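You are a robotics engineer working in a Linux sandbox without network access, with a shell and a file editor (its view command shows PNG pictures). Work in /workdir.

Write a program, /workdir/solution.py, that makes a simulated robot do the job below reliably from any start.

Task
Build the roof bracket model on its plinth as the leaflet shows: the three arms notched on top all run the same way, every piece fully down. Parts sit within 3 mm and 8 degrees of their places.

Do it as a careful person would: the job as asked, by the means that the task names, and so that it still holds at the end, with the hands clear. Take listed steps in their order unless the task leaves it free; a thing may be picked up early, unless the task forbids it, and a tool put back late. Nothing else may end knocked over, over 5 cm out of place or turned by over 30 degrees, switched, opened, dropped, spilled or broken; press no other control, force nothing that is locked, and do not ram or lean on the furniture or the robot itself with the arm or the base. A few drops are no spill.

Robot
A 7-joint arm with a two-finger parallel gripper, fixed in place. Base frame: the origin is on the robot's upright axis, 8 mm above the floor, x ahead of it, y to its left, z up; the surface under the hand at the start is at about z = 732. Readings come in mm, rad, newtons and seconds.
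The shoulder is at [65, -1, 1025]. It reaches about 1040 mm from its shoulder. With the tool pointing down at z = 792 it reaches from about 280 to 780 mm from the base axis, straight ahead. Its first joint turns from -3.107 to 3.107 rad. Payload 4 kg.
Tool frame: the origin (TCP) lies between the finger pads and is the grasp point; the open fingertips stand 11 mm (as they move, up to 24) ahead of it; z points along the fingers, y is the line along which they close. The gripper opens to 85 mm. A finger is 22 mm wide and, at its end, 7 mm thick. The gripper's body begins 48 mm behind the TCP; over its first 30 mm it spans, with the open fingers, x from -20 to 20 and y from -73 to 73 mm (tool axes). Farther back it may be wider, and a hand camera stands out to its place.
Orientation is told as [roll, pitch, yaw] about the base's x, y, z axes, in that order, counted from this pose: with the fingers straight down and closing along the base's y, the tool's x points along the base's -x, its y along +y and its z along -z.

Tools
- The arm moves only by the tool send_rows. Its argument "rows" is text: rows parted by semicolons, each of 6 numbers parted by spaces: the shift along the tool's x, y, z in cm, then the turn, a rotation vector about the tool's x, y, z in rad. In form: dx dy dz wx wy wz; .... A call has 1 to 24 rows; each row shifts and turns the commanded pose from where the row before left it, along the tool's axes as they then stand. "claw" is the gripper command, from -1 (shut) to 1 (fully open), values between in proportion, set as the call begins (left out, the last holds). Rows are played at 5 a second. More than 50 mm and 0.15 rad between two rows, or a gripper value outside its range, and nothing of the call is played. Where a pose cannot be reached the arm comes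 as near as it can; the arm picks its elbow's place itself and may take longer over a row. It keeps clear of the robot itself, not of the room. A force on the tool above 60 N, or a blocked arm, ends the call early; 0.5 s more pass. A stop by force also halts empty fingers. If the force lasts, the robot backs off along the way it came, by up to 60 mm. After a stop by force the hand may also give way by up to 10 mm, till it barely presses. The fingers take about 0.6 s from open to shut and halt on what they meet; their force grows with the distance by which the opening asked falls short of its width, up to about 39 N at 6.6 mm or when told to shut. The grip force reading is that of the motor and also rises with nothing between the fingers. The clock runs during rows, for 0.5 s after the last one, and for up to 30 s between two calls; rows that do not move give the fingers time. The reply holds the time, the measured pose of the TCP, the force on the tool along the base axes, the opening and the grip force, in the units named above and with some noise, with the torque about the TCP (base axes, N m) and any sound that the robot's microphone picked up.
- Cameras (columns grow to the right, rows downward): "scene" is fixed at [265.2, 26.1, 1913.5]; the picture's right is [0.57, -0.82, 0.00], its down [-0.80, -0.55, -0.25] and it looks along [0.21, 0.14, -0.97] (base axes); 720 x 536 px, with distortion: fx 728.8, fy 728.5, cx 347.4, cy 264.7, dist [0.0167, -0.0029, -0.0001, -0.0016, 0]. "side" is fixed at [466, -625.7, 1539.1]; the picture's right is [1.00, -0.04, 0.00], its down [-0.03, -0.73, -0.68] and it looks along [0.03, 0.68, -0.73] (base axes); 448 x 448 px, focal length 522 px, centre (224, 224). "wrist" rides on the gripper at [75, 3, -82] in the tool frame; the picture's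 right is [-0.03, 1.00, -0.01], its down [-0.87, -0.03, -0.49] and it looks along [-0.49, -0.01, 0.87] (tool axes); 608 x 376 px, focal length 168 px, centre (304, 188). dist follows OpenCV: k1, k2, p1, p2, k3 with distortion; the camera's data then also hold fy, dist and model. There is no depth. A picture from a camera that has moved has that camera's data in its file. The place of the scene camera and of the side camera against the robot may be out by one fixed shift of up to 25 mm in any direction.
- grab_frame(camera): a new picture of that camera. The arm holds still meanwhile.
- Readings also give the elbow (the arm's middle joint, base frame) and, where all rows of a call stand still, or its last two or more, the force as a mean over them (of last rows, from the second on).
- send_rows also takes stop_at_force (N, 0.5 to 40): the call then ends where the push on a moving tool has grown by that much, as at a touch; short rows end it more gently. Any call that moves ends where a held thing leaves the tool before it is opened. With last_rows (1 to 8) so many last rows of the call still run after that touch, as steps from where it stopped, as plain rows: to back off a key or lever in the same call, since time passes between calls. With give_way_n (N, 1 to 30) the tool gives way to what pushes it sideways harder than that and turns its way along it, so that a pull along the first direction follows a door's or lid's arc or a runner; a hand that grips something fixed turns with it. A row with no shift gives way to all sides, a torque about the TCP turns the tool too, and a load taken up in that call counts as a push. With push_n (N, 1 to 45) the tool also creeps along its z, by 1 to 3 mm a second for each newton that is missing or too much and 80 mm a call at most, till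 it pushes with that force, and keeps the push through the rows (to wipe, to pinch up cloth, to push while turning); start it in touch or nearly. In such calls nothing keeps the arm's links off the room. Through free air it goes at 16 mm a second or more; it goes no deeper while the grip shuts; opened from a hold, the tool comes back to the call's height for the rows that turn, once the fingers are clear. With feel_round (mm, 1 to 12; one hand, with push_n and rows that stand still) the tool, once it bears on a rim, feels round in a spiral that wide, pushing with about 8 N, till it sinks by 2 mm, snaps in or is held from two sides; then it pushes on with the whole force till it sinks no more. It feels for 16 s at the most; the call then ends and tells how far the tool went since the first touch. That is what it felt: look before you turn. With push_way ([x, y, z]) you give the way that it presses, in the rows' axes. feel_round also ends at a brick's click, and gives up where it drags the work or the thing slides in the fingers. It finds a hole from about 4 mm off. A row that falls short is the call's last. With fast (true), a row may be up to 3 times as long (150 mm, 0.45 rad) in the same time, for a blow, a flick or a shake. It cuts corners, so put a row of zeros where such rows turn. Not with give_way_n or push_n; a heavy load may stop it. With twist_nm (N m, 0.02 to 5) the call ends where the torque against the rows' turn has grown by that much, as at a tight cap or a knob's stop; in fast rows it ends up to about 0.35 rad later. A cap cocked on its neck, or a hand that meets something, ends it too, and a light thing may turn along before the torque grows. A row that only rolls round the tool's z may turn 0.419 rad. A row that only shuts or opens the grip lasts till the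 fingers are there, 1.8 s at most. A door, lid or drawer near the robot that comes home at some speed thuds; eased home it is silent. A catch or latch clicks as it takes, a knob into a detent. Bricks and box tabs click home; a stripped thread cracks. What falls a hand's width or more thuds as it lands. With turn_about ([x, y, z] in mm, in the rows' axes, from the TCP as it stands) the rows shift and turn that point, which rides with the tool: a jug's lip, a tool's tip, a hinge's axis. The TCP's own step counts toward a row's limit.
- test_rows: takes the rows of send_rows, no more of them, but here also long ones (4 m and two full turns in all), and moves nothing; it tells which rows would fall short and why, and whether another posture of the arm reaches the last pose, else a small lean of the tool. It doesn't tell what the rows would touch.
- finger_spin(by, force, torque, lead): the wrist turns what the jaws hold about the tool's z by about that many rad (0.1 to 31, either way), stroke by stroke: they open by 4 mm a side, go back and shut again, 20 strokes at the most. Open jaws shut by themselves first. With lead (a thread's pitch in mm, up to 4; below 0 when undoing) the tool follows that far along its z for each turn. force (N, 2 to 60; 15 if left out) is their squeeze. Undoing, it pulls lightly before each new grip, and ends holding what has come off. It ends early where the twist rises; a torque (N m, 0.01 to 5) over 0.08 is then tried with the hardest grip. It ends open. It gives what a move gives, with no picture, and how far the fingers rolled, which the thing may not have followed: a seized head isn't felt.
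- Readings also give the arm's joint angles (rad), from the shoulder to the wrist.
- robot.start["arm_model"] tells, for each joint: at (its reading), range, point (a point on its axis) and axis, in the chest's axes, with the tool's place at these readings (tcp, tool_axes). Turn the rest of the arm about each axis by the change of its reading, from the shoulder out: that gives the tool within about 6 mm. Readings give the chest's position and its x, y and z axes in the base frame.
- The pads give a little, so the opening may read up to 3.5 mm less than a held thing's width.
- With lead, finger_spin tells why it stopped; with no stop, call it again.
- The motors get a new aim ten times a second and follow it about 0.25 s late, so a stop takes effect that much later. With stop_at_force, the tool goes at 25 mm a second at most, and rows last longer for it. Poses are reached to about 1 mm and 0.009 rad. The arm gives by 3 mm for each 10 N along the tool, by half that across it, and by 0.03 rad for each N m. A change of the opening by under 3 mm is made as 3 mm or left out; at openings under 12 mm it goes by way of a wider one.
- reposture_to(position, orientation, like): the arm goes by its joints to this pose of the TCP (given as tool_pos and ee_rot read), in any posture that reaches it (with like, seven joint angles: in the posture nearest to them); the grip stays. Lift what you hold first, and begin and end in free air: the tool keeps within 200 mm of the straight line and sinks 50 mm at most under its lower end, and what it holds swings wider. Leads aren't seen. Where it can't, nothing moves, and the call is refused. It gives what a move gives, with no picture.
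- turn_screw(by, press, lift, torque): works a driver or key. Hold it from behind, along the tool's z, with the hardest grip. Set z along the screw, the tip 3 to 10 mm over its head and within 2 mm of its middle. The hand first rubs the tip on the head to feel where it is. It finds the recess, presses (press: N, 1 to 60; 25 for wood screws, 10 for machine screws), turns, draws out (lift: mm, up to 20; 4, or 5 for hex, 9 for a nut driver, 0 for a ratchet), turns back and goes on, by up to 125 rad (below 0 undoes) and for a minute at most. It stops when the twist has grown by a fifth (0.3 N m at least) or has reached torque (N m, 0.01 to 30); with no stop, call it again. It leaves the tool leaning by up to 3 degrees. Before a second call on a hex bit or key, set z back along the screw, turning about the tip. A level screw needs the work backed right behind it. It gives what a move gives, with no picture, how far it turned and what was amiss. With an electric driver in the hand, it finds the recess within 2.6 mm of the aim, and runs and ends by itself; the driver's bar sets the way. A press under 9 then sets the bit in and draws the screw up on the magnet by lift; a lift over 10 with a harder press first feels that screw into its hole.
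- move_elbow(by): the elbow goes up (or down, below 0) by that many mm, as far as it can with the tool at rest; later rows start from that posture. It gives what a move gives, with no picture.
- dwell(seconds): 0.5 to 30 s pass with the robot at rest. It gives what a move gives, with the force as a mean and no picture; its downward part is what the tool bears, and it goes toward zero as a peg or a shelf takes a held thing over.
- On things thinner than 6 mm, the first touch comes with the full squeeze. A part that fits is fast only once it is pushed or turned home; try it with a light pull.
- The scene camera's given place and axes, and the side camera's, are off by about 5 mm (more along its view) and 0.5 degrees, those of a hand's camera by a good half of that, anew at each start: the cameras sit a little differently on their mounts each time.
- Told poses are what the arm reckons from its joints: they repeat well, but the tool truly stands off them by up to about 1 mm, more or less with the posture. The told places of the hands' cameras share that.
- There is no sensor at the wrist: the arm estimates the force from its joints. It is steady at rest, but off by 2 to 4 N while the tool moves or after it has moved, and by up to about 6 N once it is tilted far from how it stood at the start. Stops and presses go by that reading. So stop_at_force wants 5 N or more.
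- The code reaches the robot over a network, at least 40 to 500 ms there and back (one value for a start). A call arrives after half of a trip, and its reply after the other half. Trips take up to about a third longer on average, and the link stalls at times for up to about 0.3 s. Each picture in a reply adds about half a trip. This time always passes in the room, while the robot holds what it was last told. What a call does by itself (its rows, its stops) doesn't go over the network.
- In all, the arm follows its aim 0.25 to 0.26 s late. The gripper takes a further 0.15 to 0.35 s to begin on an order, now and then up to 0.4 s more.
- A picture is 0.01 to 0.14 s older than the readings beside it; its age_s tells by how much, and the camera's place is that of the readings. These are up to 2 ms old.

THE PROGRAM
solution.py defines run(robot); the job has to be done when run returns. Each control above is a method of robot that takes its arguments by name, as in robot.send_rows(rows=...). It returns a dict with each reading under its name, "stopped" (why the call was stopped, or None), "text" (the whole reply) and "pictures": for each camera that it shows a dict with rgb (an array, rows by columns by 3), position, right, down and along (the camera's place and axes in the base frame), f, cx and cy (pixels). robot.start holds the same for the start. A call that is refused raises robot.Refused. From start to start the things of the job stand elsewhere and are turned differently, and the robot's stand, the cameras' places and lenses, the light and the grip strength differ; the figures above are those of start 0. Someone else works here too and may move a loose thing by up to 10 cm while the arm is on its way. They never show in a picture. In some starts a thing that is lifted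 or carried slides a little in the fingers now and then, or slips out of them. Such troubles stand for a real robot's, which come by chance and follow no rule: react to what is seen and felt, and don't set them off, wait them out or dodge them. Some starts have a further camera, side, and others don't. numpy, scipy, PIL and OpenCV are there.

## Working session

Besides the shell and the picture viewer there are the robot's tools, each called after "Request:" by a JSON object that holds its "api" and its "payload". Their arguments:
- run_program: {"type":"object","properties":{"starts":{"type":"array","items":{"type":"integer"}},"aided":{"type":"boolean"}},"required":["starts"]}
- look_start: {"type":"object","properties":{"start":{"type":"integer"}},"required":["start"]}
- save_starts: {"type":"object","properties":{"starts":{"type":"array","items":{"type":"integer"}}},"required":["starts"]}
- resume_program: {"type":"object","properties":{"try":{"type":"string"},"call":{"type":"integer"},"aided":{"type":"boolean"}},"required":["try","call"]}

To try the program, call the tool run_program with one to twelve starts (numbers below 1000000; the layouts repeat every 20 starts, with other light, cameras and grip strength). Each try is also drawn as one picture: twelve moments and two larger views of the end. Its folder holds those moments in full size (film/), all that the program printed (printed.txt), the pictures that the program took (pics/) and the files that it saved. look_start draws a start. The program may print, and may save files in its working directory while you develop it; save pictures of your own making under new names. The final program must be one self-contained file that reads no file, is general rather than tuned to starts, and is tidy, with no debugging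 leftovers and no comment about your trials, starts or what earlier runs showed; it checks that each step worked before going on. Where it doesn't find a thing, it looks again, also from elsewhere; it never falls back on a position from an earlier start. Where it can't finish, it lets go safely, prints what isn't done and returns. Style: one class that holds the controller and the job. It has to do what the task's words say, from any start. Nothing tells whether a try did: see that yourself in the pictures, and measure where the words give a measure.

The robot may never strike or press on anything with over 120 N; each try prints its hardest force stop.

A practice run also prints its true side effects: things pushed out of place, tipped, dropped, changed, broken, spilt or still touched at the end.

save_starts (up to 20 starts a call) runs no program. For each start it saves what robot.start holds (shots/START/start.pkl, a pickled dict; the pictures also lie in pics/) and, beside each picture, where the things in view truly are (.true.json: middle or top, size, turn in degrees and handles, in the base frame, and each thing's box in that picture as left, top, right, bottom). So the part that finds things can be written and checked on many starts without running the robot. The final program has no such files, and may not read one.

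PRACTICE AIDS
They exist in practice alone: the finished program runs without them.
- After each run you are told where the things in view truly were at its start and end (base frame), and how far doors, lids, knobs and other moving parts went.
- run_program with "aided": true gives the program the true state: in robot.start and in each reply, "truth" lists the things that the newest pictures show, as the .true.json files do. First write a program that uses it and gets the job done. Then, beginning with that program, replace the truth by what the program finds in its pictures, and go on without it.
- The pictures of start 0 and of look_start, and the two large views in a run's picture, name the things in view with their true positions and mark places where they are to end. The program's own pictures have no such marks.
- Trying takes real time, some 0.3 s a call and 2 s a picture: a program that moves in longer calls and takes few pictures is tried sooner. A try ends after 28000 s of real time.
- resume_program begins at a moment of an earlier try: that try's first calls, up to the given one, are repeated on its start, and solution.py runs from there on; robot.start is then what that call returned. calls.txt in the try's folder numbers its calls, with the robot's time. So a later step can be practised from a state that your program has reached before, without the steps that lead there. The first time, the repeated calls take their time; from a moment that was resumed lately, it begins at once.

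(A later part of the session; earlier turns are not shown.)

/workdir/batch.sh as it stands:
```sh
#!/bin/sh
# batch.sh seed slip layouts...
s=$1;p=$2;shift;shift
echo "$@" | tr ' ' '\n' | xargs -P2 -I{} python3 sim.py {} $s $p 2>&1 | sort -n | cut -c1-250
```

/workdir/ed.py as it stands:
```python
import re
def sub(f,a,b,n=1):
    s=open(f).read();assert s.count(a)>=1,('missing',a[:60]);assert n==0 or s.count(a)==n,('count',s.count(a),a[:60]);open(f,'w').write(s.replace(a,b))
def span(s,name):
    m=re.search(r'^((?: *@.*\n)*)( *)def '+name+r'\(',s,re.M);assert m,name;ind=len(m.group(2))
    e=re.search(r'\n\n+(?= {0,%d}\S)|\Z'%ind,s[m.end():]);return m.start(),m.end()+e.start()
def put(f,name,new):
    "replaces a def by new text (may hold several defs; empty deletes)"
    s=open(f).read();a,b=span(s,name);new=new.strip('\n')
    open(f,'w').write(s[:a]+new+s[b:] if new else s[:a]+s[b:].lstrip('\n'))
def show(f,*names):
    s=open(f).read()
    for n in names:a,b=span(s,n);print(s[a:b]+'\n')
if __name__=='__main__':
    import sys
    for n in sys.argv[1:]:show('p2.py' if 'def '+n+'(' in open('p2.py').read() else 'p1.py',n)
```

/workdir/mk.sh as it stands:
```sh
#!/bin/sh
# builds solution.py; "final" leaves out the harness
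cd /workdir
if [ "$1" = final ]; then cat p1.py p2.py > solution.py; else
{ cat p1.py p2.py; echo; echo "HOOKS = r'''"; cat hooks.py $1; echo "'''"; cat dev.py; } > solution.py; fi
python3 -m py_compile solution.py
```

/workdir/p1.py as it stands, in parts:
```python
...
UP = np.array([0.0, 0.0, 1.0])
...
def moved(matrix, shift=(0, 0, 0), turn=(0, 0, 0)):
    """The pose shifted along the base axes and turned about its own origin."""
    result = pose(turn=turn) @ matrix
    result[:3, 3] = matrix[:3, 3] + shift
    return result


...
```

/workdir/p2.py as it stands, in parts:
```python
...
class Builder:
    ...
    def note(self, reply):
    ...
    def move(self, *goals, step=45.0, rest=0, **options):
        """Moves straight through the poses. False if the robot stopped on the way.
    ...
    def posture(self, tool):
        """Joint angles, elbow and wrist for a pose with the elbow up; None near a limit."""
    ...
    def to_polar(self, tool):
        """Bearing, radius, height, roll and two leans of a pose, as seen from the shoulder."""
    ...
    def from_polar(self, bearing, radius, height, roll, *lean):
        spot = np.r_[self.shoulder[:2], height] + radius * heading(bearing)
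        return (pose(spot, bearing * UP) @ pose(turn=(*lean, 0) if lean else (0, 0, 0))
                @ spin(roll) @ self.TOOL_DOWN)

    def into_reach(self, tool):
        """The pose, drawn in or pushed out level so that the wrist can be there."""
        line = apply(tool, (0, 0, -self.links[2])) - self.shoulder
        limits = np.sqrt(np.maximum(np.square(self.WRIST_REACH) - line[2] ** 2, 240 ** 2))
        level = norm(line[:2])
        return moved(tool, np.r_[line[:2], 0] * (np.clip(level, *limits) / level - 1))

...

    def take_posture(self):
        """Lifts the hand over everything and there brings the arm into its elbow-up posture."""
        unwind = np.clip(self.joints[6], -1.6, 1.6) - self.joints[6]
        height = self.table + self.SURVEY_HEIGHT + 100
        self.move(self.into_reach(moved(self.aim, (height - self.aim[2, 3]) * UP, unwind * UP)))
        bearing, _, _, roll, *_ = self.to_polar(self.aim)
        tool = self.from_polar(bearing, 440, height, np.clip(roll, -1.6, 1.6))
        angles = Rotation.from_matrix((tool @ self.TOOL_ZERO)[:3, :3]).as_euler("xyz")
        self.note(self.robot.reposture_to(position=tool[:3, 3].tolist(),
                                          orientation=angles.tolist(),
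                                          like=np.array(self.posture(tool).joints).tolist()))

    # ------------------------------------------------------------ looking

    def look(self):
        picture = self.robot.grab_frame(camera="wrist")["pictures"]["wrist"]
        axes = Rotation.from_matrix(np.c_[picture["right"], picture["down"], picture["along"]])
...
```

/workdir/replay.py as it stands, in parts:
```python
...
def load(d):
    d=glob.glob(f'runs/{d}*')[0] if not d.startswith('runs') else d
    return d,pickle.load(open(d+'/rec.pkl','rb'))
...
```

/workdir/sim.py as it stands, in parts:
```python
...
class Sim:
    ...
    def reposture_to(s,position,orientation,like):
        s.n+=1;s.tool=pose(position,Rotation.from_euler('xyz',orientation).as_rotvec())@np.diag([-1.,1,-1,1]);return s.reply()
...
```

Request:
{"api": "run_program", "payload": {"starts": [210,211,212,213,214,215,216,217,218,219,202,205], "aided": true}}

```text
start 210: the program ran to its end; ended at 807 s after 579 calls; force stops 0; side effects: none; picture: runs/032_start210/film.png
truly, at the start (base frame, mm): stone plinth middle [364.0, 399.0, 758.0], turned -129.0 degrees; model column middle [345.0, 201.0, 770.0], turned -53.0 degrees; large cap block middle [633.0, 308.0, 753.0], turned 26.0 degrees; lower short arm middle [576.0, 163.0, 754.0], turned 98.0 degrees; upper short arm middle [708.0, 364.0, 754.0], turned 122.0 degrees; small bearing block middle [209.0, 293.0, 748.0], turned -3.0 degrees; small bearing block middle [367.0, 657.0, 748.0], turned 51.0 degrees; small bearing block middle [137.0, 574.0, 748.0], turned 144.0 degrees; small bearing block middle [351.0, 588.0, 748.0], turned -179.0 degrees; lower long arm middle [7.0, 535.0, 754.0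], turned 58.0 degrees; upper long arm middle [87.0, 448.0, 754.0], turned -114.0 degrees; small bearing block middle [820.0, 71.0, 748.0], turned 152.0 degrees; small bearing block middle [770.0, 88.0, 748.0], turned 77.0 degrees; small bearing block middle [696.0, 150.0, 748.0], turned 32.0 degrees; small bearing block middle [477.0, 39.0, 748.0], turned -148.0 degrees; lower roof beam middle [230.0, 446.0, 751.0], turned 52.0 degrees
truly, at the end (base frame, mm): stone plinth middle [364.0, 399.0, 758.0], turned -129.0 degrees; model column middle [365.0, 399.0, 804.0], turned -39.0 degrees; large cap block middle [365.0, 399.0, 844.0], turned 51.0 degrees; lower short arm middle [365.0, 399.0, 866.0], turned 51.0 degrees; upper short arm middle [365.0, 399.0, 866.0], turned -39.0 degrees; small bearing block middle [396.0, 439.0, 889.0], turned 51.0 degrees; small bearing block middle [325.0, 430.0, 889.0], turned 142.0 degrees; small bearing block middle [404.0, 368.0, 889.0], turned -39.0 degrees; small bearing block middle [333.0, 361.0, 889.0], turned -129.0 degrees; lower long arm middle [364.0, 399.0, 909.0], turned 51.0 degrees; upper long arm middle [365.0, 399.0, 909.0], turned -39.0 degrees; small bearing block middle [430.0, 347.0, 932.0], turned 141.0 degrees; small bearing block middle [299.0, 452.0, 932.0], turned 141.0 degrees; small bearing block middle [312.0, 334.0, 932.0], turned 51.0 degrees; small bearing block middle [416.0, 465.0, 932.0], turned -129.0 degrees; lower roof beam middle [364.0, 399.0, 948.0], turned -129.0 degrees
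The model is built.

start 211: the program ran to its end; ended at 855 s after 555 calls; force stops 0; side effects: none; picture: runs/032_start211/film.png
truly, at the start (base frame, mm): stone plinth middle [530.0, 271.0, 758.0], turned -53.0 degrees; model column middle [439.0, 98.0, 770.0], turned -2.0 degrees; large cap block middle [109.0, 545.0, 753.0], turned 50.0 degrees; lower short arm middle [348.0, 485.0, 754.0], turned -155.0 degrees; upper short arm middle [609.0, 167.0, 754.0], turned 65.0 degrees; small bearing block middle [180.0, 337.0, 748.0], turned 42.0 degrees; small bearing block middle [456.0, 550.0, 748.0], turned -129.0 degrees; small bearing block middle [498.0, -66.0, 748.0], turned 168.0 degrees; small bearing block middle [256.0, 402.0, 748.0], turned 173.0 degrees; lower long arm middle [209.0, 682.0, 754.0], turned -6.0 degrees; upper long arm middle [374.0, 167.0, 754.0], turned 17.0 degrees; small bearing block middle [593.0, -173.0, 748.0], turned 121.0 degrees; small bearing block middle [646.0, 123.0, 748.0], turned -135.0 degrees; small bearing block middle [545.0, 55.0, 748.0], turned 20.0 degrees; small bearing block middle [698.0, 186.0, 748.0], turned 15.0 degrees; lower roof beam middle [640.0, -6.0, 751.0], turned -131.0 degrees
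truly, at the end (base frame, mm): stone plinth middle [546.0, 322.0, 758.0], turned -52.0 degrees; model column middle [546.0, 322.0, 802.0], turned 38.0 degrees; large cap block middle [546.0, 322.0, 841.0], turned 38.0 degrees; lower short arm middle [546.0, 323.0, 863.0], turned -142.0 degrees; upper short arm middle [546.0, 322.0, 863.0], turned -52.0 degrees; small bearing block middle [482.0, 273.0, 927.0], turned 38.0 degrees; small bearing block middle [576.0, 284.0, 885.0], turned 128.0 degrees; small bearing block middle [596.0, 258.0, 927.0], turned 128.0 degrees; small bearing block middle [611.0, 372.0, 927.0], turned -143.0 degrees; lower long arm middle [546.0, 322.0, 905.0], turned 38.0 degrees; upper long arm middle [546.0, 322.0, 905.0], turned -52.0 degrees; small bearing block middle [497.0, 386.0, 927.0], turned -52.0 degrees; small bearing block middle [508.0, 293.0, 885.0], turned -142.0 degrees; small bearing block middle [516.0, 361.0, 885.0], turned 128.0 degrees; small bearing block middle [585.0, 352.0, 885.0], turned 38.0 degrees; lower roof beam middle [546.0, 323.0, 943.0], turned -142.0 degrees
Setback: the lower long slipped out of the fingers.
Setback: the hand was stopped on its way.
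The model is built.

start 212: the program ran to its end; ended at 798 s after 518 calls; force stops 0; side effects: none; picture: runs/032_start212/film.png
truly, at the start (base frame, mm): stone plinth middle [545.0, 251.0, 769.0], turned 149.0 degrees; model column middle [348.0, 265.0, 782.0], turned 88.0 degrees; large cap block middle [457.0, -260.0, 764.0], turned -83.0 degrees; lower short arm middle [263.0, 639.0, 766.0], turned -143.0 degrees; upper short arm middle [554.0, 74.0, 766.0], turned 42.0 degrees; small bearing block middle [214.0, 524.0, 759.0], turned -153.0 degrees; small bearing block middle [380.0, 699.0, 759.0], turned -22.0 degrees; small bearing block middle [393.0, 560.0, 759.0], turned 93.0 degrees; small bearing block middle [608.0, 403.0, 759.0], turned -46.0 degrees; lower long arm middle [707.0, -282.0, 766.0], turned -110.0 degrees; upper long arm middle [375.0, 72.0, 766.0], turned -44.0 degrees; small bearing block middle [630.0, -84.0, 759.0], turned -180.0 degrees; small bearing block middle [352.0, -54.0, 759.0], turned 37.0 degrees; small bearing block middle [282.0, -54.0, 759.0], turned -76.0 degrees; small bearing block middle [351.0, -352.0, 759.0], turned 163.0 degrees; lower roof beam middle [323.0, 372.0, 762.0], turned 177.0 degrees
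truly, at the end (base frame, mm): stone plinth middle [545.0, 251.0, 769.0], turned 149.0 degrees; model column middle [545.0, 250.0, 816.0], turned 58.0 degrees; large cap block middle [545.0, 250.0, 858.0], turned -31.0 degrees; lower short arm middle [545.0, 251.0, 881.0], turned -121.0 degrees; upper short arm middle [545.0, 250.0, 881.0], turned -31.0 degrees; small bearing block middle [588.0, 324.0, 948.0], turned -121.0 degrees; small bearing block middle [618.0, 207.0, 948.0], turned -31.0 degrees; small bearing block middle [589.0, 224.0, 904.0], turned -31.0 degrees; small bearing block middle [571.0, 295.0, 904.0], turned 59.0 degrees; lower long arm middle [544.0, 251.0, 925.0], turned 59.0 degrees; upper long arm middle [545.0, 250.0, 925.0], turned -31.0 degrees; small bearing block middle [518.0, 206.0, 904.0], turned -121.0 degrees; small bearing block middle [500.0, 277.0, 904.0], turned -31.0 degrees; small bearing block middle [500.0, 177.0, 948.0], turned 59.0 degrees; small bearing block middle [471.0, 294.0, 948.0], turned 149.0 degrees; lower roof beam middle [544.0, 250.0, 965.0], turned -121.0 degrees
The model is built.

start 213: the program ran to its end; ended at 843 s after 535 calls; force stops 0; side effects: none; picture: runs/032_start213/film.png
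truly, at the start (base frame, mm): stone plinth middle [593.0, 23.0, 766.0], turned 173.0 degrees; model column middle [679.0, 224.0, 778.0], turned 170.0 degrees; large cap block middle [593.0, 400.0, 761.0], turned 146.0 degrees; lower short arm middle [564.0, -277.0, 763.0], turned 81.0 degrees; upper short arm middle [409.0, 105.0, 763.0], turned 89.0 degrees; small bearing block middle [582.0, 310.0, 756.0], turned 98.0 degrees; small bearing block middle [746.0, 265.0, 756.0], turned -120.0 degrees; small bearing block middle [699.0, 434.0, 756.0], turned -174.0 degrees; small bearing block middle [433.0, -64.0, 756.0], turned -24.0 degrees; lower long arm middle [591.0, -109.0, 763.0], turned 174.0 degrees; upper long arm middle [519.0, 184.0, 763.0], turned -6.0 degrees; small bearing block middle [615.0, -380.0, 756.0], turned 61.0 degrees; small bearing block middle [655.0, -247.0, 756.0], turned 76.0 degrees; small bearing block middle [715.0, -404.0, 756.0], turned -53.0 degrees; small bearing block middle [758.0, -158.0, 756.0], turned 25.0 degrees; lower roof beam middle [388.0, 498.0, 759.0], turned 73.0 degrees
truly, at the end (base frame, mm): stone plinth middle [593.0, 23.0, 766.0], turned 173.0 degrees; model column middle [593.0, 23.0, 811.0], turned 173.0 degrees; large cap block middle [593.0, 24.0, 850.0], turned 83.0 degrees; lower short arm middle [593.0, 23.0, 872.0], turned -97.0 degrees; upper short arm middle [594.0, 23.0, 872.0], turned -7.0 degrees; small bearing block middle [675.0, 13.0, 936.0], turned -7.0 degrees; small bearing block middle [587.0, -26.0, 894.0], turned -97.0 degrees; small bearing block middle [603.0, 103.0, 936.0], turned -97.0 degrees; small bearing block middle [642.0, 17.0, 894.0], turned -7.0 degrees; lower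 long arm middle [593.0, 23.0, 914.0], turned -97.0 degrees; upper long arm middle [594.0, 23.0, 914.0], turned -7.0 degrees; small bearing block middle [513.0, 33.0, 936.0], turned 173.0 degrees; small bearing block middle [599.0, 72.0, 894.0], turned -97.0 degrees; small bearing block middle [583.0, -58.0, 936.0], turned 83.0 degrees; small bearing block middle [545.0, 29.0, 894.0], turned -8.0 degrees; lower roof beam middle [593.0, 23.0, 952.0], turned 83.0 degrees
The model is built.

start 214: the program ran to its end; ended at 787 s after 534 calls; force stops 0; side effects: none; picture: runs/032_start214/film.png
truly, at the start (base frame, mm): stone plinth middle [548.0, 208.0, 765.0], turned 129.0 degrees; model column middle [272.0, 297.0, 776.0], turned 157.0 degrees; large cap block middle [869.0, 95.0, 760.0], turned -25.0 degrees; lower short arm middle [188.0, 461.0, 761.0], turned 110.0 degrees; upper short arm middle [352.0, 342.0, 761.0], turned 97.0 degrees; small bearing block middle [506.0, 657.0, 755.0], turned -114.0 degrees; small bearing block middle [340.0, 484.0, 755.0], turned -156.0 degrees; small bearing block middle [157.0, 640.0, 755.0], turned 44.0 degrees; small bearing block middle [365.0, 536.0, 755.0], turned 152.0 degrees; lower long arm middle [286.0, 668.0, 761.0], turned 156.0 degrees; upper long arm middle [498.0, 465.0, 761.0], turned 106.0 degrees; small bearing block middle [395.0, 19.0, 755.0], turned -19.0 degrees; small bearing block middle [799.0, -56.0, 755.0], turned 74.0 degrees; small bearing block middle [371.0, 95.0, 755.0], turned -71.0 degrees; small bearing block middle [629.0, -111.0, 755.0], turned -137.0 degrees; lower roof beam middle [547.0, 74.0, 758.0], turned 20.0 degrees
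truly, at the end (base frame, mm): stone plinth middle [548.0, 208.0, 765.0], turned 129.0 degrees; model column middle [548.0, 207.0, 808.0], turned 129.0 degrees; large cap block middle [548.0, 207.0, 846.0], turned 39.0 degrees; lower short arm middle [547.0, 207.0, 868.0], turned 39.0 degrees; upper short arm middle [547.0, 207.0, 868.0], turned -51.0 degrees; small bearing block middle [597.0, 146.0, 930.0], turned 129.0 degrees; small bearing block middle [517.0, 245.0, 889.0], turned 129.0 degrees; small bearing block middle [497.0, 270.0, 930.0], turned -51.0 degrees; small bearing block middle [485.0, 158.0, 930.0], turned -141.0 degrees; lower long arm middle [547.0, 208.0, 908.0], turned 39.0 degrees; upper long arm middle [547.0, 208.0, 908.0], turned -51.0 degrees; small bearing block middle [510.0, 178.0, 889.0], turned 39.0 degrees; small bearing block middle [609.0, 257.0, 930.0], turned 39.0 degrees; small bearing block middle [584.0, 237.0, 889.0], turned 39.0 degrees; small bearing block middle [577.0, 170.0, 889.0], turned 129.0 degrees; lower roof beam middle [548.0, 208.0, 946.0], turned 39.0 degrees
The model is built.

start 215: the program ran to its end; ended at 748 s after 551 calls; force stops 0; side effects: none; picture: runs/032_start215/film.png
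truly, at the start (base frame, mm): stone plinth middle [493.0, 431.0, 764.0], turned 54.0 degrees; model column middle [494.0, 566.0, 775.0], turned 122.0 degrees; large cap block middle [593.0, 47.0, 759.0], turned -140.0 degrees; lower short arm middle [181.0, 473.0, 760.0], turned -33.0 degrees; upper short arm middle [629.0, 270.0, 760.0], turned 43.0 degrees; small bearing block middle [407.0, 352.0, 753.0], turned 134.0 degrees; small bearing block middle [284.0, 482.0, 753.0], turned -98.0 degrees; small bearing block middle [200.0, 550.0, 753.0], turned 111.0 degrees; small bearing block middle [419.0, 514.0, 753.0], turned -9.0 degrees; lower long arm middle [237.0, 670.0, 760.0], turned 45.0 degrees; upper long arm middle [858.0, 118.0, 760.0], turned 171.0 degrees; small bearing block middle [560.0, 162.0, 753.0], turned 71.0 degrees; small bearing block middle [669.0, 397.0, 753.0], turned -55.0 degrees; small bearing block middle [521.0, 229.0, 753.0], turned 166.0 degrees; small bearing block middle [792.0, 294.0, 753.0], turned -179.0 degrees; lower roof beam middle [792.0, -6.0, 757.0], turned 135.0 degrees
truly, at the end (base frame, mm): stone plinth middle [493.0, 431.0, 764.0], turned 54.0 degrees; model column middle [493.0, 431.0, 808.0], turned 144.0 degrees; large cap block middle [493.0, 431.0, 847.0], turned -126.0 degrees; lower short arm middle [493.0, 431.0, 869.0], turned -126.0 degrees; upper short arm middle [493.0, 432.0, 869.0], turned -36.0 degrees; small bearing block middle [522.0, 471.0, 891.0], turned 54.0 degrees; small bearing block middle [453.0, 460.0, 891.0], turned 144.0 degrees; small bearing block middle [428.0, 479.0, 932.0], turned -36.0 degrees; small bearing block middle [464.0, 392.0, 891.0], turned -126.0 degrees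; lower long arm middle [493.0, 431.0, 911.0], turned 54.0 degrees; upper long arm middle [494.0, 431.0, 911.0], turned -36.0 degrees; small bearing block middle [446.0, 365.0, 932.0], turned 54.0 degrees; small bearing block middle [560.0, 383.0, 932.0], turned -36.0 degrees; small bearing block middle [533.0, 403.0, 891.0], turned 144.0 degrees; small bearing block middle [541.0, 496.0, 932.0], turned -126.0 degrees; lower roof beam middle [493.0, 431.0, 949.0], turned 54.0 degrees
Setback: there is no clear way for the hand.
The model is built.

start 216: the program ran to its end; ended at 960 s after 655 calls; force stops 0; side effects: none; picture: runs/032_start216/film.png
truly, at the start (base frame, mm): stone plinth middle [504.0, 264.0, 753.0], turned -145.0 degrees; model column middle [338.0, 474.0, 765.0], turned -133.0 degrees; large cap block middle [682.0, 263.0, 748.0], turned -49.0 degrees; lower short arm middle [151.0, 727.0, 749.0], turned -143.0 degrees; upper short arm middle [595.0, -129.0, 749.0], turned 136.0 degrees; small bearing block middle [545.0, 603.0, 742.0], turned 105.0 degrees; small bearing block middle [216.0, 399.0, 742.0], turned 11.0 degrees; small bearing block middle [202.0, 489.0, 742.0], turned 101.0 degrees; small bearing block middle [427.0, 636.0, 742.0], turned 59.0 degrees; lower long arm middle [765.0, 51.0, 749.0], turned -107.0 degrees; upper long arm middle [470.0, 470.0, 749.0], turned 59.0 degrees; small bearing block middle [371.0, 313.0, 742.0], turned 131.0 degrees; small bearing block middle [472.0, 120.0, 742.0], turned -88.0 degrees; small bearing block middle [755.0, 209.0, 742.0], turned -16.0 degrees; small bearing block middle [554.0, 23.0, 742.0], turned 14.0 degrees; lower roof beam middle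 [819.0, 270.0, 745.0], turned 137.0 degrees
truly, at the end (base frame, mm): stone plinth middle [504.0, 264.0, 753.0], turned -145.0 degrees; model column middle [504.0, 265.0, 800.0], turned -145.0 degrees; large cap block middle [504.0, 265.0, 841.0], turned -55.0 degrees; lower short arm middle [504.0, 265.0, 864.0], turned -145.0 degrees; upper short arm middle [504.0, 265.0, 864.0], turned 125.0 degrees; small bearing block middle [434.0, 215.0, 931.0], turned 35.0 degrees; small bearing block middle [574.0, 314.0, 931.0], turned 35.0 degrees; small bearing block middle [553.0, 195.0, 931.0], turned -55.0 degrees; small bearing block middle [454.0, 335.0, 931.0], turned 125.0 degrees; lower long arm middle [504.0, 265.0, 908.0], turned 35.0 degrees; upper long arm middle [503.0, 265.0, 908.0], turned -55.0 degrees; small bearing block middle [546.0, 294.0, 887.0], turned 35.0 degrees; small bearing block middle [461.0, 234.0, 887.0], turned 35.0 degrees; small bearing block middle [474.0, 307.0, 887.0], turned 125.0 degrees; small bearing block middle [533.0, 223.0, 887.0], turned -55.0 degrees; lower roof beam middle [504.0, 264.0, 949.0], turned -145.0 degrees
Setback: the column slipped out of the fingers.
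Setback: the upper beam slipped out of the fingers.
The model is built.

start 217: the program ran to its end; ended at 1017 s after 596 calls; force stops 0; side effects: none; picture: runs/032_start217/film.png
truly, at the start (base frame, mm): stone plinth middle [452.0, 415.0, 759.0], turned 151.0 degrees; model column middle [430.0, 595.0, 770.0], turned 70.0 degrees; large cap block middle [219.0, 400.0, 755.0], turned 160.0 degrees; lower short arm middle [328.0, 514.0, 756.0], turned -104.0 degrees; upper short arm middle [615.0, 320.0, 756.0], turned -134.0 degrees; small bearing block middle [74.0, 694.0, 750.0], turned 42.0 degrees; small bearing block middle [142.0, 687.0, 750.0], turned 39.0 degrees; small bearing block middle [149.0, 493.0, 750.0], turned 117.0 degrees; small bearing block middle [145.0, 593.0, 750.0], turned -34.0 degrees; lower long arm middle [277.0, 562.0, 756.0], turned 43.0 degrees; upper long arm middle [656.0, 424.0, 756.0], turned 164.0 degrees; small bearing block middle [530.0, 161.0, 750.0], turned 175.0 degrees; small bearing block middle [583.0, 218.0, 750.0], turned 35.0 degrees; small bearing block middle [851.0, 225.0, 750.0], turned -9.0 degrees; small bearing block middle [764.0, 127.0, 750.0], turned -81.0 degrees; lower roof beam middle [719.0, 227.0, 753.0], turned 41.0 degrees
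truly, at the end (base frame, mm): stone plinth middle [452.0, 415.0, 759.0], turned 151.0 degrees; model column middle [453.0, 415.0, 800.0], turned 61.0 degrees; large cap block middle [453.0, 415.0, 835.0], turned 151.0 degrees; lower short arm middle [452.0, 415.0, 855.0], turned -119.0 degrees; upper short arm middle [452.0, 416.0, 855.0], turned 151.0 degrees; small bearing block middle [387.0, 451.0, 913.0], turned -29.0 degrees; small bearing block middle [488.0, 480.0, 913.0], turned 61.0 degrees; small bearing block middle [491.0, 394.0, 875.0], turned -29.0 degrees; small bearing block middle [413.0, 437.0, 875.0], turned 151.0 degrees; lower long arm middle [452.0, 415.0, 893.0], turned 61.0 degrees; upper long arm middle [452.0, 415.0, 893.0], turned 151.0 degrees; small bearing block middle [431.0, 376.0, 875.0], turned -119.0 degrees; small bearing block middle [474.0, 454.0, 875.0], turned 61.0 degrees; small bearing block middle [517.0, 379.0, 913.0], turned -29.0 degrees; small bearing block middle [416.0, 350.0, 913.0], turned -119.0 degrees; lower roof beam middle [452.0, 415.0, 928.0], turned 61.0 degrees
Setback: the lower short slipped out of the fingers.
Setback: the lower short slipped out of the fingers.
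Setback: the block slipped out of the fingers.
The model is built.

start 218: the program ran to its end; ended at 944 s after 547 calls; force stops 0; side effects: none; picture: runs/032_start218/film.png
truly, at the start (base frame, mm): stone plinth middle [487.0, 320.0, 768.0], turned 137.0 degrees; model column middle [268.0, 480.0, 779.0], turned 12.0 degrees; large cap block middle [441.0, 208.0, 763.0], turned -130.0 degrees; lower short arm middle [751.0, 303.0, 764.0], turned -131.0 degrees; upper short arm middle [774.0, 193.0, 764.0], turned 49.0 degrees; small bearing block middle [353.0, 663.0, 758.0], turned -24.0 degrees; small bearing block middle [369.0, 273.0, 758.0], turned 35.0 degrees; small bearing block middle [153.0, 513.0, 758.0], turned 59.0 degrees; small bearing block middle [526.0, 494.0, 758.0], turned 85.0 degrees; lower long arm middle [726.0, 89.0, 764.0], turned 20.0 degrees; upper long arm middle [333.0, 388.0, 764.0], turned -173.0 degrees; small bearing block middle [591.0, 60.0, 758.0], turned 55.0 degrees; small bearing block middle [591.0, 270.0, 758.0], turned 28.0 degrees; small bearing block middle [796.0, 44.0, 758.0], turned -7.0 degrees; small bearing block middle [899.0, 126.0, 758.0], turned 95.0 degrees; lower roof beam middle [210.0, 675.0, 761.0], turned 107.0 degrees
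truly, at the end (base frame, mm): stone plinth middle [487.0, 320.0, 768.0], turned 137.0 degrees; model column middle [487.0, 320.0, 809.0], turned -42.0 degrees; large cap block middle [487.0, 320.0, 846.0], turned -42.0 degrees; lower short arm middle [487.0, 320.0, 867.0], turned -132.0 degrees; upper short arm middle [487.0, 320.0, 867.0], turned -42.0 degrees; small bearing block middle [539.0, 377.0, 927.0], turned 48.0 degrees; small bearing block middle [521.0, 289.0, 887.0], turned -43.0 degrees; small bearing block middle [436.0, 264.0, 927.0], turned 48.0 degrees; small bearing block middle [455.0, 285.0, 888.0], turned 48.0 degrees; lower long arm middle [487.0, 320.0, 906.0], turned 48.0 degrees; upper long arm middle [487.0, 320.0, 906.0], turned 138.0 degrees; small bearing block middle [453.0, 351.0, 888.0], turned -43.0 degrees; small bearing block middle [518.0, 353.0, 888.0], turned 48.0 degrees; small bearing block middle [543.0, 268.0, 927.0], turned -42.0 degrees; small bearing block middle [430.0, 372.0, 927.0], turned -42.0 degrees; lower roof beam middle [487.0, 320.0, 942.0], turned 48.0 degrees
The model is built.

start 219: the program ran to its end; ended at 849 s after 552 calls; force stops 0; side effects: none; picture: runs/032_start219/film.png
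truly, at the start (base frame, mm): stone plinth middle [466.0, 287.0, 762.0], turned 21.0 degrees; model column middle [128.0, 431.0, 774.0], turned 29.0 degrees; large cap block middle [660.0, 161.0, 756.0], turned 69.0 degrees; lower short arm middle [502.0, 489.0, 758.0], turned -28.0 degrees; upper short arm middle [508.0, 80.0, 758.0], turned 119.0 degrees; small bearing block middle [318.0, 680.0, 751.0], turned -24.0 degrees; small bearing block middle [78.0, 569.0, 751.0], turned -166.0 degrees; small bearing block middle [171.0, 347.0, 751.0], turned 171.0 degrees; small bearing block middle [448.0, 713.0, 751.0], turned 3.0 degrees; lower long arm middle [385.0, 583.0, 758.0], turned -145.0 degrees; upper long arm middle [152.0, 698.0, 758.0], turned -161.0 degrees; small bearing block middle [502.0, -26.0, 751.0], turned -114.0 degrees; small bearing block middle [332.0, 115.0, 751.0], turned 8.0 degrees; small bearing block middle [432.0, -11.0, 751.0], turned -105.0 degrees; small bearing block middle [613.0, 243.0, 751.0], turned -158.0 degrees; lower roof beam middle [246.0, 501.0, 754.0], turned -28.0 degrees
truly, at the end (base frame, mm): stone plinth middle [466.0, 287.0, 762.0], turned 21.0 degrees; model column middle [465.0, 287.0, 807.0], turned -69.0 degrees; large cap block middle [466.0, 287.0, 847.0], turned 111.0 degrees; lower short arm middle [466.0, 287.0, 869.0], turned 20.0 degrees; upper short arm middle [466.0, 287.0, 869.0], turned -69.0 degrees; small bearing block middle [388.0, 258.0, 934.0], turned -159.0 degrees; small bearing block middle [496.0, 209.0, 934.0], turned -69.0 degrees; small bearing block middle [484.0, 240.0, 892.0], turned -69.0 degrees; small bearing block middle [436.0, 365.0, 934.0], turned 111.0 degrees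; lower long arm middle [466.0, 287.0, 912.0], turned -159.0 degrees; upper long arm middle [466.0, 287.0, 912.0], turned 111.0 degrees; small bearing block middle [544.0, 317.0, 934.0], turned -159.0 degrees; small bearing block middle [419.0, 270.0, 892.0], turned 20.0 degrees; small bearing block middle [448.0, 334.0, 892.0], turned -69.0 degrees; small bearing block middle [512.0, 305.0, 892.0], turned -160.0 degrees; lower roof beam middle [466.0, 287.0, 951.0], turned -159.0 degrees
Stopped: it found no way there; nothing moved.
The model is built.

start 202: the program ran to its end; ended at 816 s after 560 calls; force stops 0; side effects: none; picture: runs/032_start202/film.png
truly, at the start (base frame, mm): stone plinth middle [474.0, 36.0, 757.0], turned 118.0 degrees; model column middle [373.0, 340.0, 769.0], turned -98.0 degrees; large cap block middle [706.0, 97.0, 752.0], turned -49.0 degrees; lower short arm middle [620.0, 273.0, 753.0], turned -165.0 degrees; upper short arm middle [530.0, -448.0, 753.0], turned 95.0 degrees; small bearing block middle [286.0, 353.0, 747.0], turned -104.0 degrees; small bearing block middle [328.0, 255.0, 747.0], turned -177.0 degrees; small bearing block middle [514.0, 459.0, 747.0], turned 32.0 degrees; small bearing block middle [637.0, 426.0, 747.0], turned 167.0 degrees; lower long arm middle [453.0, 530.0, 753.0], turned -169.0 degrees; upper long arm middle [491.0, 299.0, 753.0], turned 15.0 degrees; small bearing block middle [706.0, -385.0, 747.0], turned 146.0 degrees; small bearing block middle [485.0, -120.0, 747.0], turned -115.0 degrees; small bearing block middle [701.0, -23.0, 747.0], turned 150.0 degrees; small bearing block middle [754.0, -432.0, 747.0], turned 153.0 degrees; lower roof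 beam middle [598.0, -362.0, 750.0], turned -96.0 degrees
truly, at the end (base frame, mm): stone plinth middle [474.0, 36.0, 757.0], turned 118.0 degrees; model column middle [474.0, 36.0, 802.0], turned -156.0 degrees; large cap block middle [474.0, 36.0, 842.0], turned -63.0 degrees; lower short arm middle [475.0, 37.0, 865.0], turned -153.0 degrees; upper short arm middle [474.0, 37.0, 865.0], turned 117.0 degrees; small bearing block middle [451.0, 81.0, 887.0], turned 118.0 degrees; small bearing block middle [497.0, -7.0, 887.0], turned 118.0 degrees; small bearing block middle [401.0, -2.0, 930.0], turned 27.0 degrees; small bearing block middle [548.0, 74.0, 930.0], turned -152.0 degrees; lower long arm middle [474.0, 36.0, 907.0], turned -153.0 degrees; upper long arm middle [474.0, 36.0, 907.0], turned -63.0 degrees; small bearing block middle [512.0, -38.0, 930.0], turned 118.0 degrees; small bearing block middle [519.0, 59.0, 887.0], turned 27.0 degrees; small bearing block middle [431.0, 13.0, 887.0], turned -153.0 degrees; small bearing block middle [436.0, 110.0, 930.0], turned 117.0 degrees; lower roof beam middle [474.0, 36.0, 946.0], turned 28.0 degrees
Setback: the column slipped out of the fingers.
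Setback: the lower long slipped out of the fingers.
The model is built.

start 205: the program ran to its end; ended at 844 s after 579 calls; force stops 0; side effects: none; picture: runs/032_start205/film.png
truly, at the start (base frame, mm): stone plinth middle [325.0, 445.0, 763.0], turned -40.0 degrees; model column middle [171.0, 544.0, 774.0], turned 149.0 degrees; large cap block middle [232.0, 617.0, 758.0], turned -90.0 degrees; lower short arm middle [107.0, 577.0, 759.0], turned 86.0 degrees; upper short arm middle [364.0, 332.0, 759.0], turned 49.0 degrees; small bearing block middle [683.0, 387.0, 753.0], turned -41.0 degrees; small bearing block middle [115.0, 367.0, 753.0], turned 81.0 degrees; small bearing block middle [534.0, 297.0, 753.0], turned 50.0 degrees; small bearing block middle [20.0, 645.0, 753.0], turned -135.0 degrees; lower long arm middle [421.0, 531.0, 759.0], turned -54.0 degrees; upper long arm middle [-80.0, 532.0, 759.0], turned -58.0 degrees; small bearing block middle [124.0, 797.0, 753.0], turned -36.0 degrees; small bearing block middle [326.0, 191.0, 753.0], turned 19.0 degrees; small bearing block middle [646.0, 181.0, 753.0], turned 17.0 degrees; small bearing block middle [424.0, 309.0, 753.0], turned -141.0 degrees; lower roof beam middle [216.0, 692.0, 756.0], turned -24.0 degrees
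truly, at the end (base frame, mm): stone plinth middle [325.0, 445.0, 763.0], turned -40.0 degrees; model column middle [324.0, 445.0, 806.0], turned 140.0 degrees; large cap block middle [325.0, 445.0, 844.0], turned -129.0 degrees; lower short arm middle [325.0, 445.0, 866.0], turned 50.0 degrees; upper short arm middle [325.0, 445.0, 866.0], turned 140.0 degrees; small bearing block middle [376.0, 506.0, 928.0], turned 50.0 degrees; small bearing block middle [294.0, 408.0, 887.0], turned 51.0 degrees; small bearing block middle [362.0, 414.0, 887.0], turned 141.0 degrees; small bearing block middle [386.0, 395.0, 928.0], turned -39.0 degrees; lower long arm middle [325.0, 445.0, 907.0], turned 51.0 degrees; upper long arm middle [325.0, 445.0, 907.0], turned -40.0 degrees; small bearing block middle [274.0, 383.0, 928.0], turned -130.0 degrees; small bearing block middle [288.0, 475.0, 887.0], turned 140.0 degrees; small bearing block middle [264.0, 496.0, 928.0], turned 140.0 degrees; small bearing block middle [355.0, 482.0, 887.0], turned -130.0 degrees; lower roof beam middle [325.0, 445.0, 944.0], turned 50.0 degrees
Setback: the upper beam slipped out of the fingers.
The model is built.
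```

```bash
cd /workdir && python3 score.py 032
```

```text
032_start202 t816 c560 n16 OK  xy 1.8(lower short) z -0.6 yaw 3.4(column) tilt 0 top 0.5/0.3 | SLID1 search1 slips2 
032_start205 t844 c579 n16 OK  xy 1.0(block) z -1.2 yaw 0.6(block) tilt 0 top 0.4/0.2 | SLID2 not picked1 shift_piece 2 slips1 
032_start210 t807 c579 n16 OK  xy 1.6(block) z -1.3 yaw 0.6(block) tilt 0 top 1.0/0.2 | not picked2 shift_piece 4  
032_start211 t854 c555 n16 OK  xy 0.9(block) z 1.2 yaw 1.0(block) tilt 0 top 1.1/0.0 | resurvey search1 slips1 ['hand was stopped on its way']
032_start212 t798 c518 n16 OK  xy 1.3(block) z 2.6 yaw 1.2(column) tilt 0 top 0.7/0.3 | shift_piece 1  
032_start213 t843 c535 n16 OK  xy 1.2(cap) z -0.6 yaw 0.8(block) tilt 0 top 0.3/0.2 | not picked1  
032_start214 t787 c534 n16 OK  xy 1.1(block) z 1.2 yaw 0.2(block) tilt 0 top 1.4/0.2 | SLID1 shift_piece 1  
032_start215 t748 c551 n16 OK  xy 1.7(block) z -0.6 yaw 0.0(upper short) tilt 0 top 0.6/0.2 | not picked1 shift_piece 2  ['there is no clear way for hand']
032_start216 t960 c655 n16 OK  xy 1.3(upper long) z 2.3 yaw 0.1(upper short) tilt 0 top 1.3/0.2 | SLID2 not picked3 shift_piece 4 search3 slips2 
032_start217 t1016 c596 n16 OK  xy 1.0(upper short) z -0.8 yaw 0.1(block) tilt 0 top 0.6/0.1 | SLID2 CATCH1 not picked1 shift_piece 2 slips3 
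032_start218 t944 c547 n16 OK  xy 1.6(block) z -0.6 yaw 0.5(block) tilt 0 top 0.3/0.3 | not picked1 shift_piece 3  
032_start219 t849 c551 n16 OK  xy 1.3(column) z 0.8 yaw 0.8(block) tilt 0 top 0.4/0.3 | shift_piece 2 REFUSED1  ['it found no way there; nothing moved']
```

```bash
cd /workdir && grep -n -B6 -A8 "stopped on its way" runs/032_start211/log.txt | cut -c1-220 | head -40; echo; grep -n -B8 -A12 "no clear way" runs/032_start215/log.txt | cut -c1-200 | head -40; echo; head -8 runs/032_start219/log.txt | cut -c1-200; python3 - <<'EOF'
from replay import *
d,rec=load('032_start219')
print(rec['start']['joint angles'],rec['start']['tool_pos'],rec['start']['ee_rot'])
for n,k,r in rec['calls'][:12]: print(n,k if n!='send_rows' else '',r if isinstance(r,str) else (r.get('joint angles'),r.get('tool_pos')))
EOF
```

```text
133-[303 464s]  inspected [0.42 -0.35 0.11 | 0.00 0.00 0.21] nominal z 136.99 T[small beari [0.3, 0.4, -0.7] y-0.8 t0]
134-[303 464s] pick lower long(208.5,683.7,736.2 y174.0 t0.0) lower long(234.7,680.9,776.1 y-6.0 t180.0)
135-[312 481s]  !! pick the lower long slipped out of the fingers
136-[312 481s] check_model
137-[312 481s]  look_at [546.2 322.4 884.3] 220 list0
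138-[313 481s]   STOP stopped in row 1: the held thing left the tool; the commanded pose is  [234.4, 680.1, 792.1] [-0.6, -1.8, 0.0]
139:[313 481s]   !! look_at the hand was stopped on its way
140:[313 481s]  !! check_model the hand was stopped on its way
141-[313 481s] check_model
142-[313 481s]  look_at [546.2 322.4 884.3] 220 list0
143-[315 487s]  look_at [546.2 322.4 884.3] 220 list1
144-[317 490s]  look_at [546.2 322.4 884.3] 220 list2
145-[321 496s]  twist -0.21 -0.19
146-[321 496s] search
147-[321 496s]  look_at [234.5 680.4 756.3] 190 list0
148-[323 504s]  look_at [234.5 680.4 756.3] 190 list1

153-[316 432s]  home True lower long push 1.0
154-[316 432s]  at release [0.68 0.06 151.45 | 0.17 -0.04 -0.02] T[lower long  [-1.0, -0.5, 0.2] y-0.0 t1]
155-[320 436s]  inspected [1.56 -0.05 0.14 | -0.00 0.00 -0.07] nominal z 150.28 T[lower long  [-0.5, 0.2, 0.2] y-0.1 t0]
156-[320 436s] pick upper long(857.8,118.5,743.0 y171.4 t0.0) upper long(823.6,123.7,784.5 y171.4 t155.9)
157-[331 452s]  held [0.50 0.23 0.76 | -0.01 -0.02 -0.03] T[upper long  [-1.1, -0.1, 0.6] y0.6 t0]
158-[331 452s] picked w 20.4 exp 20.31 grip [0.41 0.23 0.45 | -0.01 0.03 -0.03] q3 -0.22
159-[331 452s] put_on list1
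160-[331 452s]  line_up list1
161:[331 452s]   !! line_up there is no clear way for the hand
162:[331 452s]  !! put_on there is no clear way for the hand
163-[331 452s] check_model
164-[331 452s]  look_at [492.6 430.9 911.2] 220 list0
165-[333 457s]  look_at [492.6 430.9 911.2] 220 list1
166-[335 460s]  look_at [492.6 430.9 911.2] 220 list2
167-[337 463s]  twist -0.31 -0.23
168-[337 463s] set_down
169-[340 474s]  STOP stopped in row 8: the force on the tool changed by as much as was aske [517.3, 236.4, 784.9] [0.0, -1.9, 1.4]
170-[340 474s]  at release [-171.77 -116.23 0.88 | -0.00 0.03 -31.66] T[upper long  [-0.3, 0.6, 1.6] y0.3 t0]
171-[343 477s]  look_at [485.  223.1 760.8]
172-[345 478s] pick upper long(485.0,223.5,742.9 y22.2 t0.0) upper long(509.4,233.5,782.8 y22.2 t180.0)
173-[356 491s]  held [-1.12 0.10 0.13 | -0.00 0.48 0.12] T[upper long  [-0.5, -0.3, 0.5] y0.3 t0]
174-[356 491s] picked w 20.4 exp 20.31 grip [-1.09 0.10 0.60 | -0.00 0.59 0.12] q3 0.14

[2 1s] REFUSED reposture_to it found no way there; nothing moved
[2 1s] survey
[19 22s]  cal 1 (467.2,287.2,739.9 y20.9 t0.0) scale 1.05 fix [-0.00 0.00 -0.00 | -0.14 0.01 0.01] T[stone plint [1.2, 0.2, -0.6] y-0.1 t0]
[19 22s]  cal 8 (466.8,288.9,744.9 y20.8 t0.0) scale 1.04 fix [0.16 -0.01 -0.06 | 0.16 -0.02 -0.02] T[stone plint [0.8, 1.9, 4.1] y-0.2 t0]
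[38 56s]  cal 15 (466.1,287.1,740.0 y20.8 t0.0) scale 1.04 fix [1.70 -3.28 6.27 | -0.01 -0.48 -0.15] T[stone plint [0.1, 0.1, -0.8] y-0.2 t0]
[38 56s]   column(127.5,432.1,740.0 y25.0 t0.0) sup 0.86 rng 429 T[model colum [-0.5, 1.1, -0.9] y-4.0 t0]
[38 56s]   upper long(152.5,698.2,739.9 y18.9 t0.0) sup 0.9 rng 410 T[upper long  [0.5, 0.2, 0.1] y-0.1 t0]
[38 56s]   block(172.2,346.7,739.9 y171.0 t0.0) sup 0.78 rng 360 T[small beari [1.2, -0.3, 0.1] y-0.0 t0]
[1.618, 0.426, -0.187, 1.494, 0.084, 1.227, 1.325] [-20.4, 459.6, 994.2] [0.003, -0.002, 0.0]
send_rows  ([1.611, 0.38, -0.22, 1.108, 0.084, 1.656, 1.333], [-20.4, 459.3, 1135.3])
reposture_to {'position': [-15.82742211160808, 433.4993845998004, 1135.0], 'orientation': [0.0, 0.0, -0.0002974496736031405], 'like': [1.7442267531892033, 0.30435250340260944, 0.0, 1.2087438370723649, -0.0, 1.628496313114819, 1.3970684507269864]} it found no way there; nothing moved
send_rows  ([1.611, 0.382, -0.22, 1.107, 0.084, 1.658, 1.333], [-20.3, 459.2, 1134.9])
send_rows  ([1.536, 0.56, -0.188, 1.141, 0.101, 1.454, 1.496], [24.9, 528.6, 1034.5])
grab_frame {'camera': 'wrist'} (None, None)
send_rows  ([1.286, 0.552, -0.089, 1.148, 0.047, 1.447, 1.539], [182.8, 515.6, 1035.1])
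grab_frame {'camera': 'wrist'} (None, None)
send_rows  ([1.038, 0.546, 0.007, 1.15, -0.005, 1.447, 1.581], [329.8, 455.8, 1035.2])
grab_frame {'camera': 'wrist'} (None, None)
send_rows  ([0.775, 0.545, 0.077, 1.152, -0.04, 1.449, 1.609], [452.7, 355.4, 1035.3])
grab_frame {'camera': 'wrist'} (None, None)
send_rows  ([0.534, 0.545, 0.188, 1.161, -0.099, 1.445, 1.646], [540.0, 223.9, 1034.7])
```

```bash
cd /workdir && cat > _e.py <<'EOF'
from ed import *
put('p2.py','take_posture','''    def take_posture(self):
        """Lifts the hand over everything and there brings the arm into its elbow-up posture."""
        unwind = np.clip(self.joints[6], -1.6, 1.6) - self.joints[6]
        height = self.table + self.SURVEY_HEIGHT + 100
        self.move(self.into_reach(moved(self.aim, (height - self.aim[2, 3]) * UP, unwind * UP)))
        bearing, _, _, roll, *_ = self.to_polar(self.aim)
        for share in (1, 0.7, 0.4):
            tool = self.from_polar(share * bearing, 440, height, np.clip(roll, -1.6, 1.6))
            angles = Rotation.from_matrix((tool @ self.TOOL_ZERO)[:3, :3]).as_euler("xyz")
            joints = np.array(self.posture(tool).joints)
            with suppress(self.robot.Refused):
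                self.note(self.robot.reposture_to(position=tool[:3, 3].tolist(),
                                                  orientation=angles.tolist(),
                                                  like=joints.tolist()))
                return
''')
EOF
python3 _e.py; awk 'length>100' p1.py p2.py; ./mk.sh; ./batch.sh 1 0 19 5; ./mk.sh final; cp p1.py p1_033.py; cp p2.py p2_033.py; tail -3 solution.py
```

```text
5 1 built 16 calls 508
19 1 built 16 calls 508

def run(robot):
    Builder(robot).run()
```

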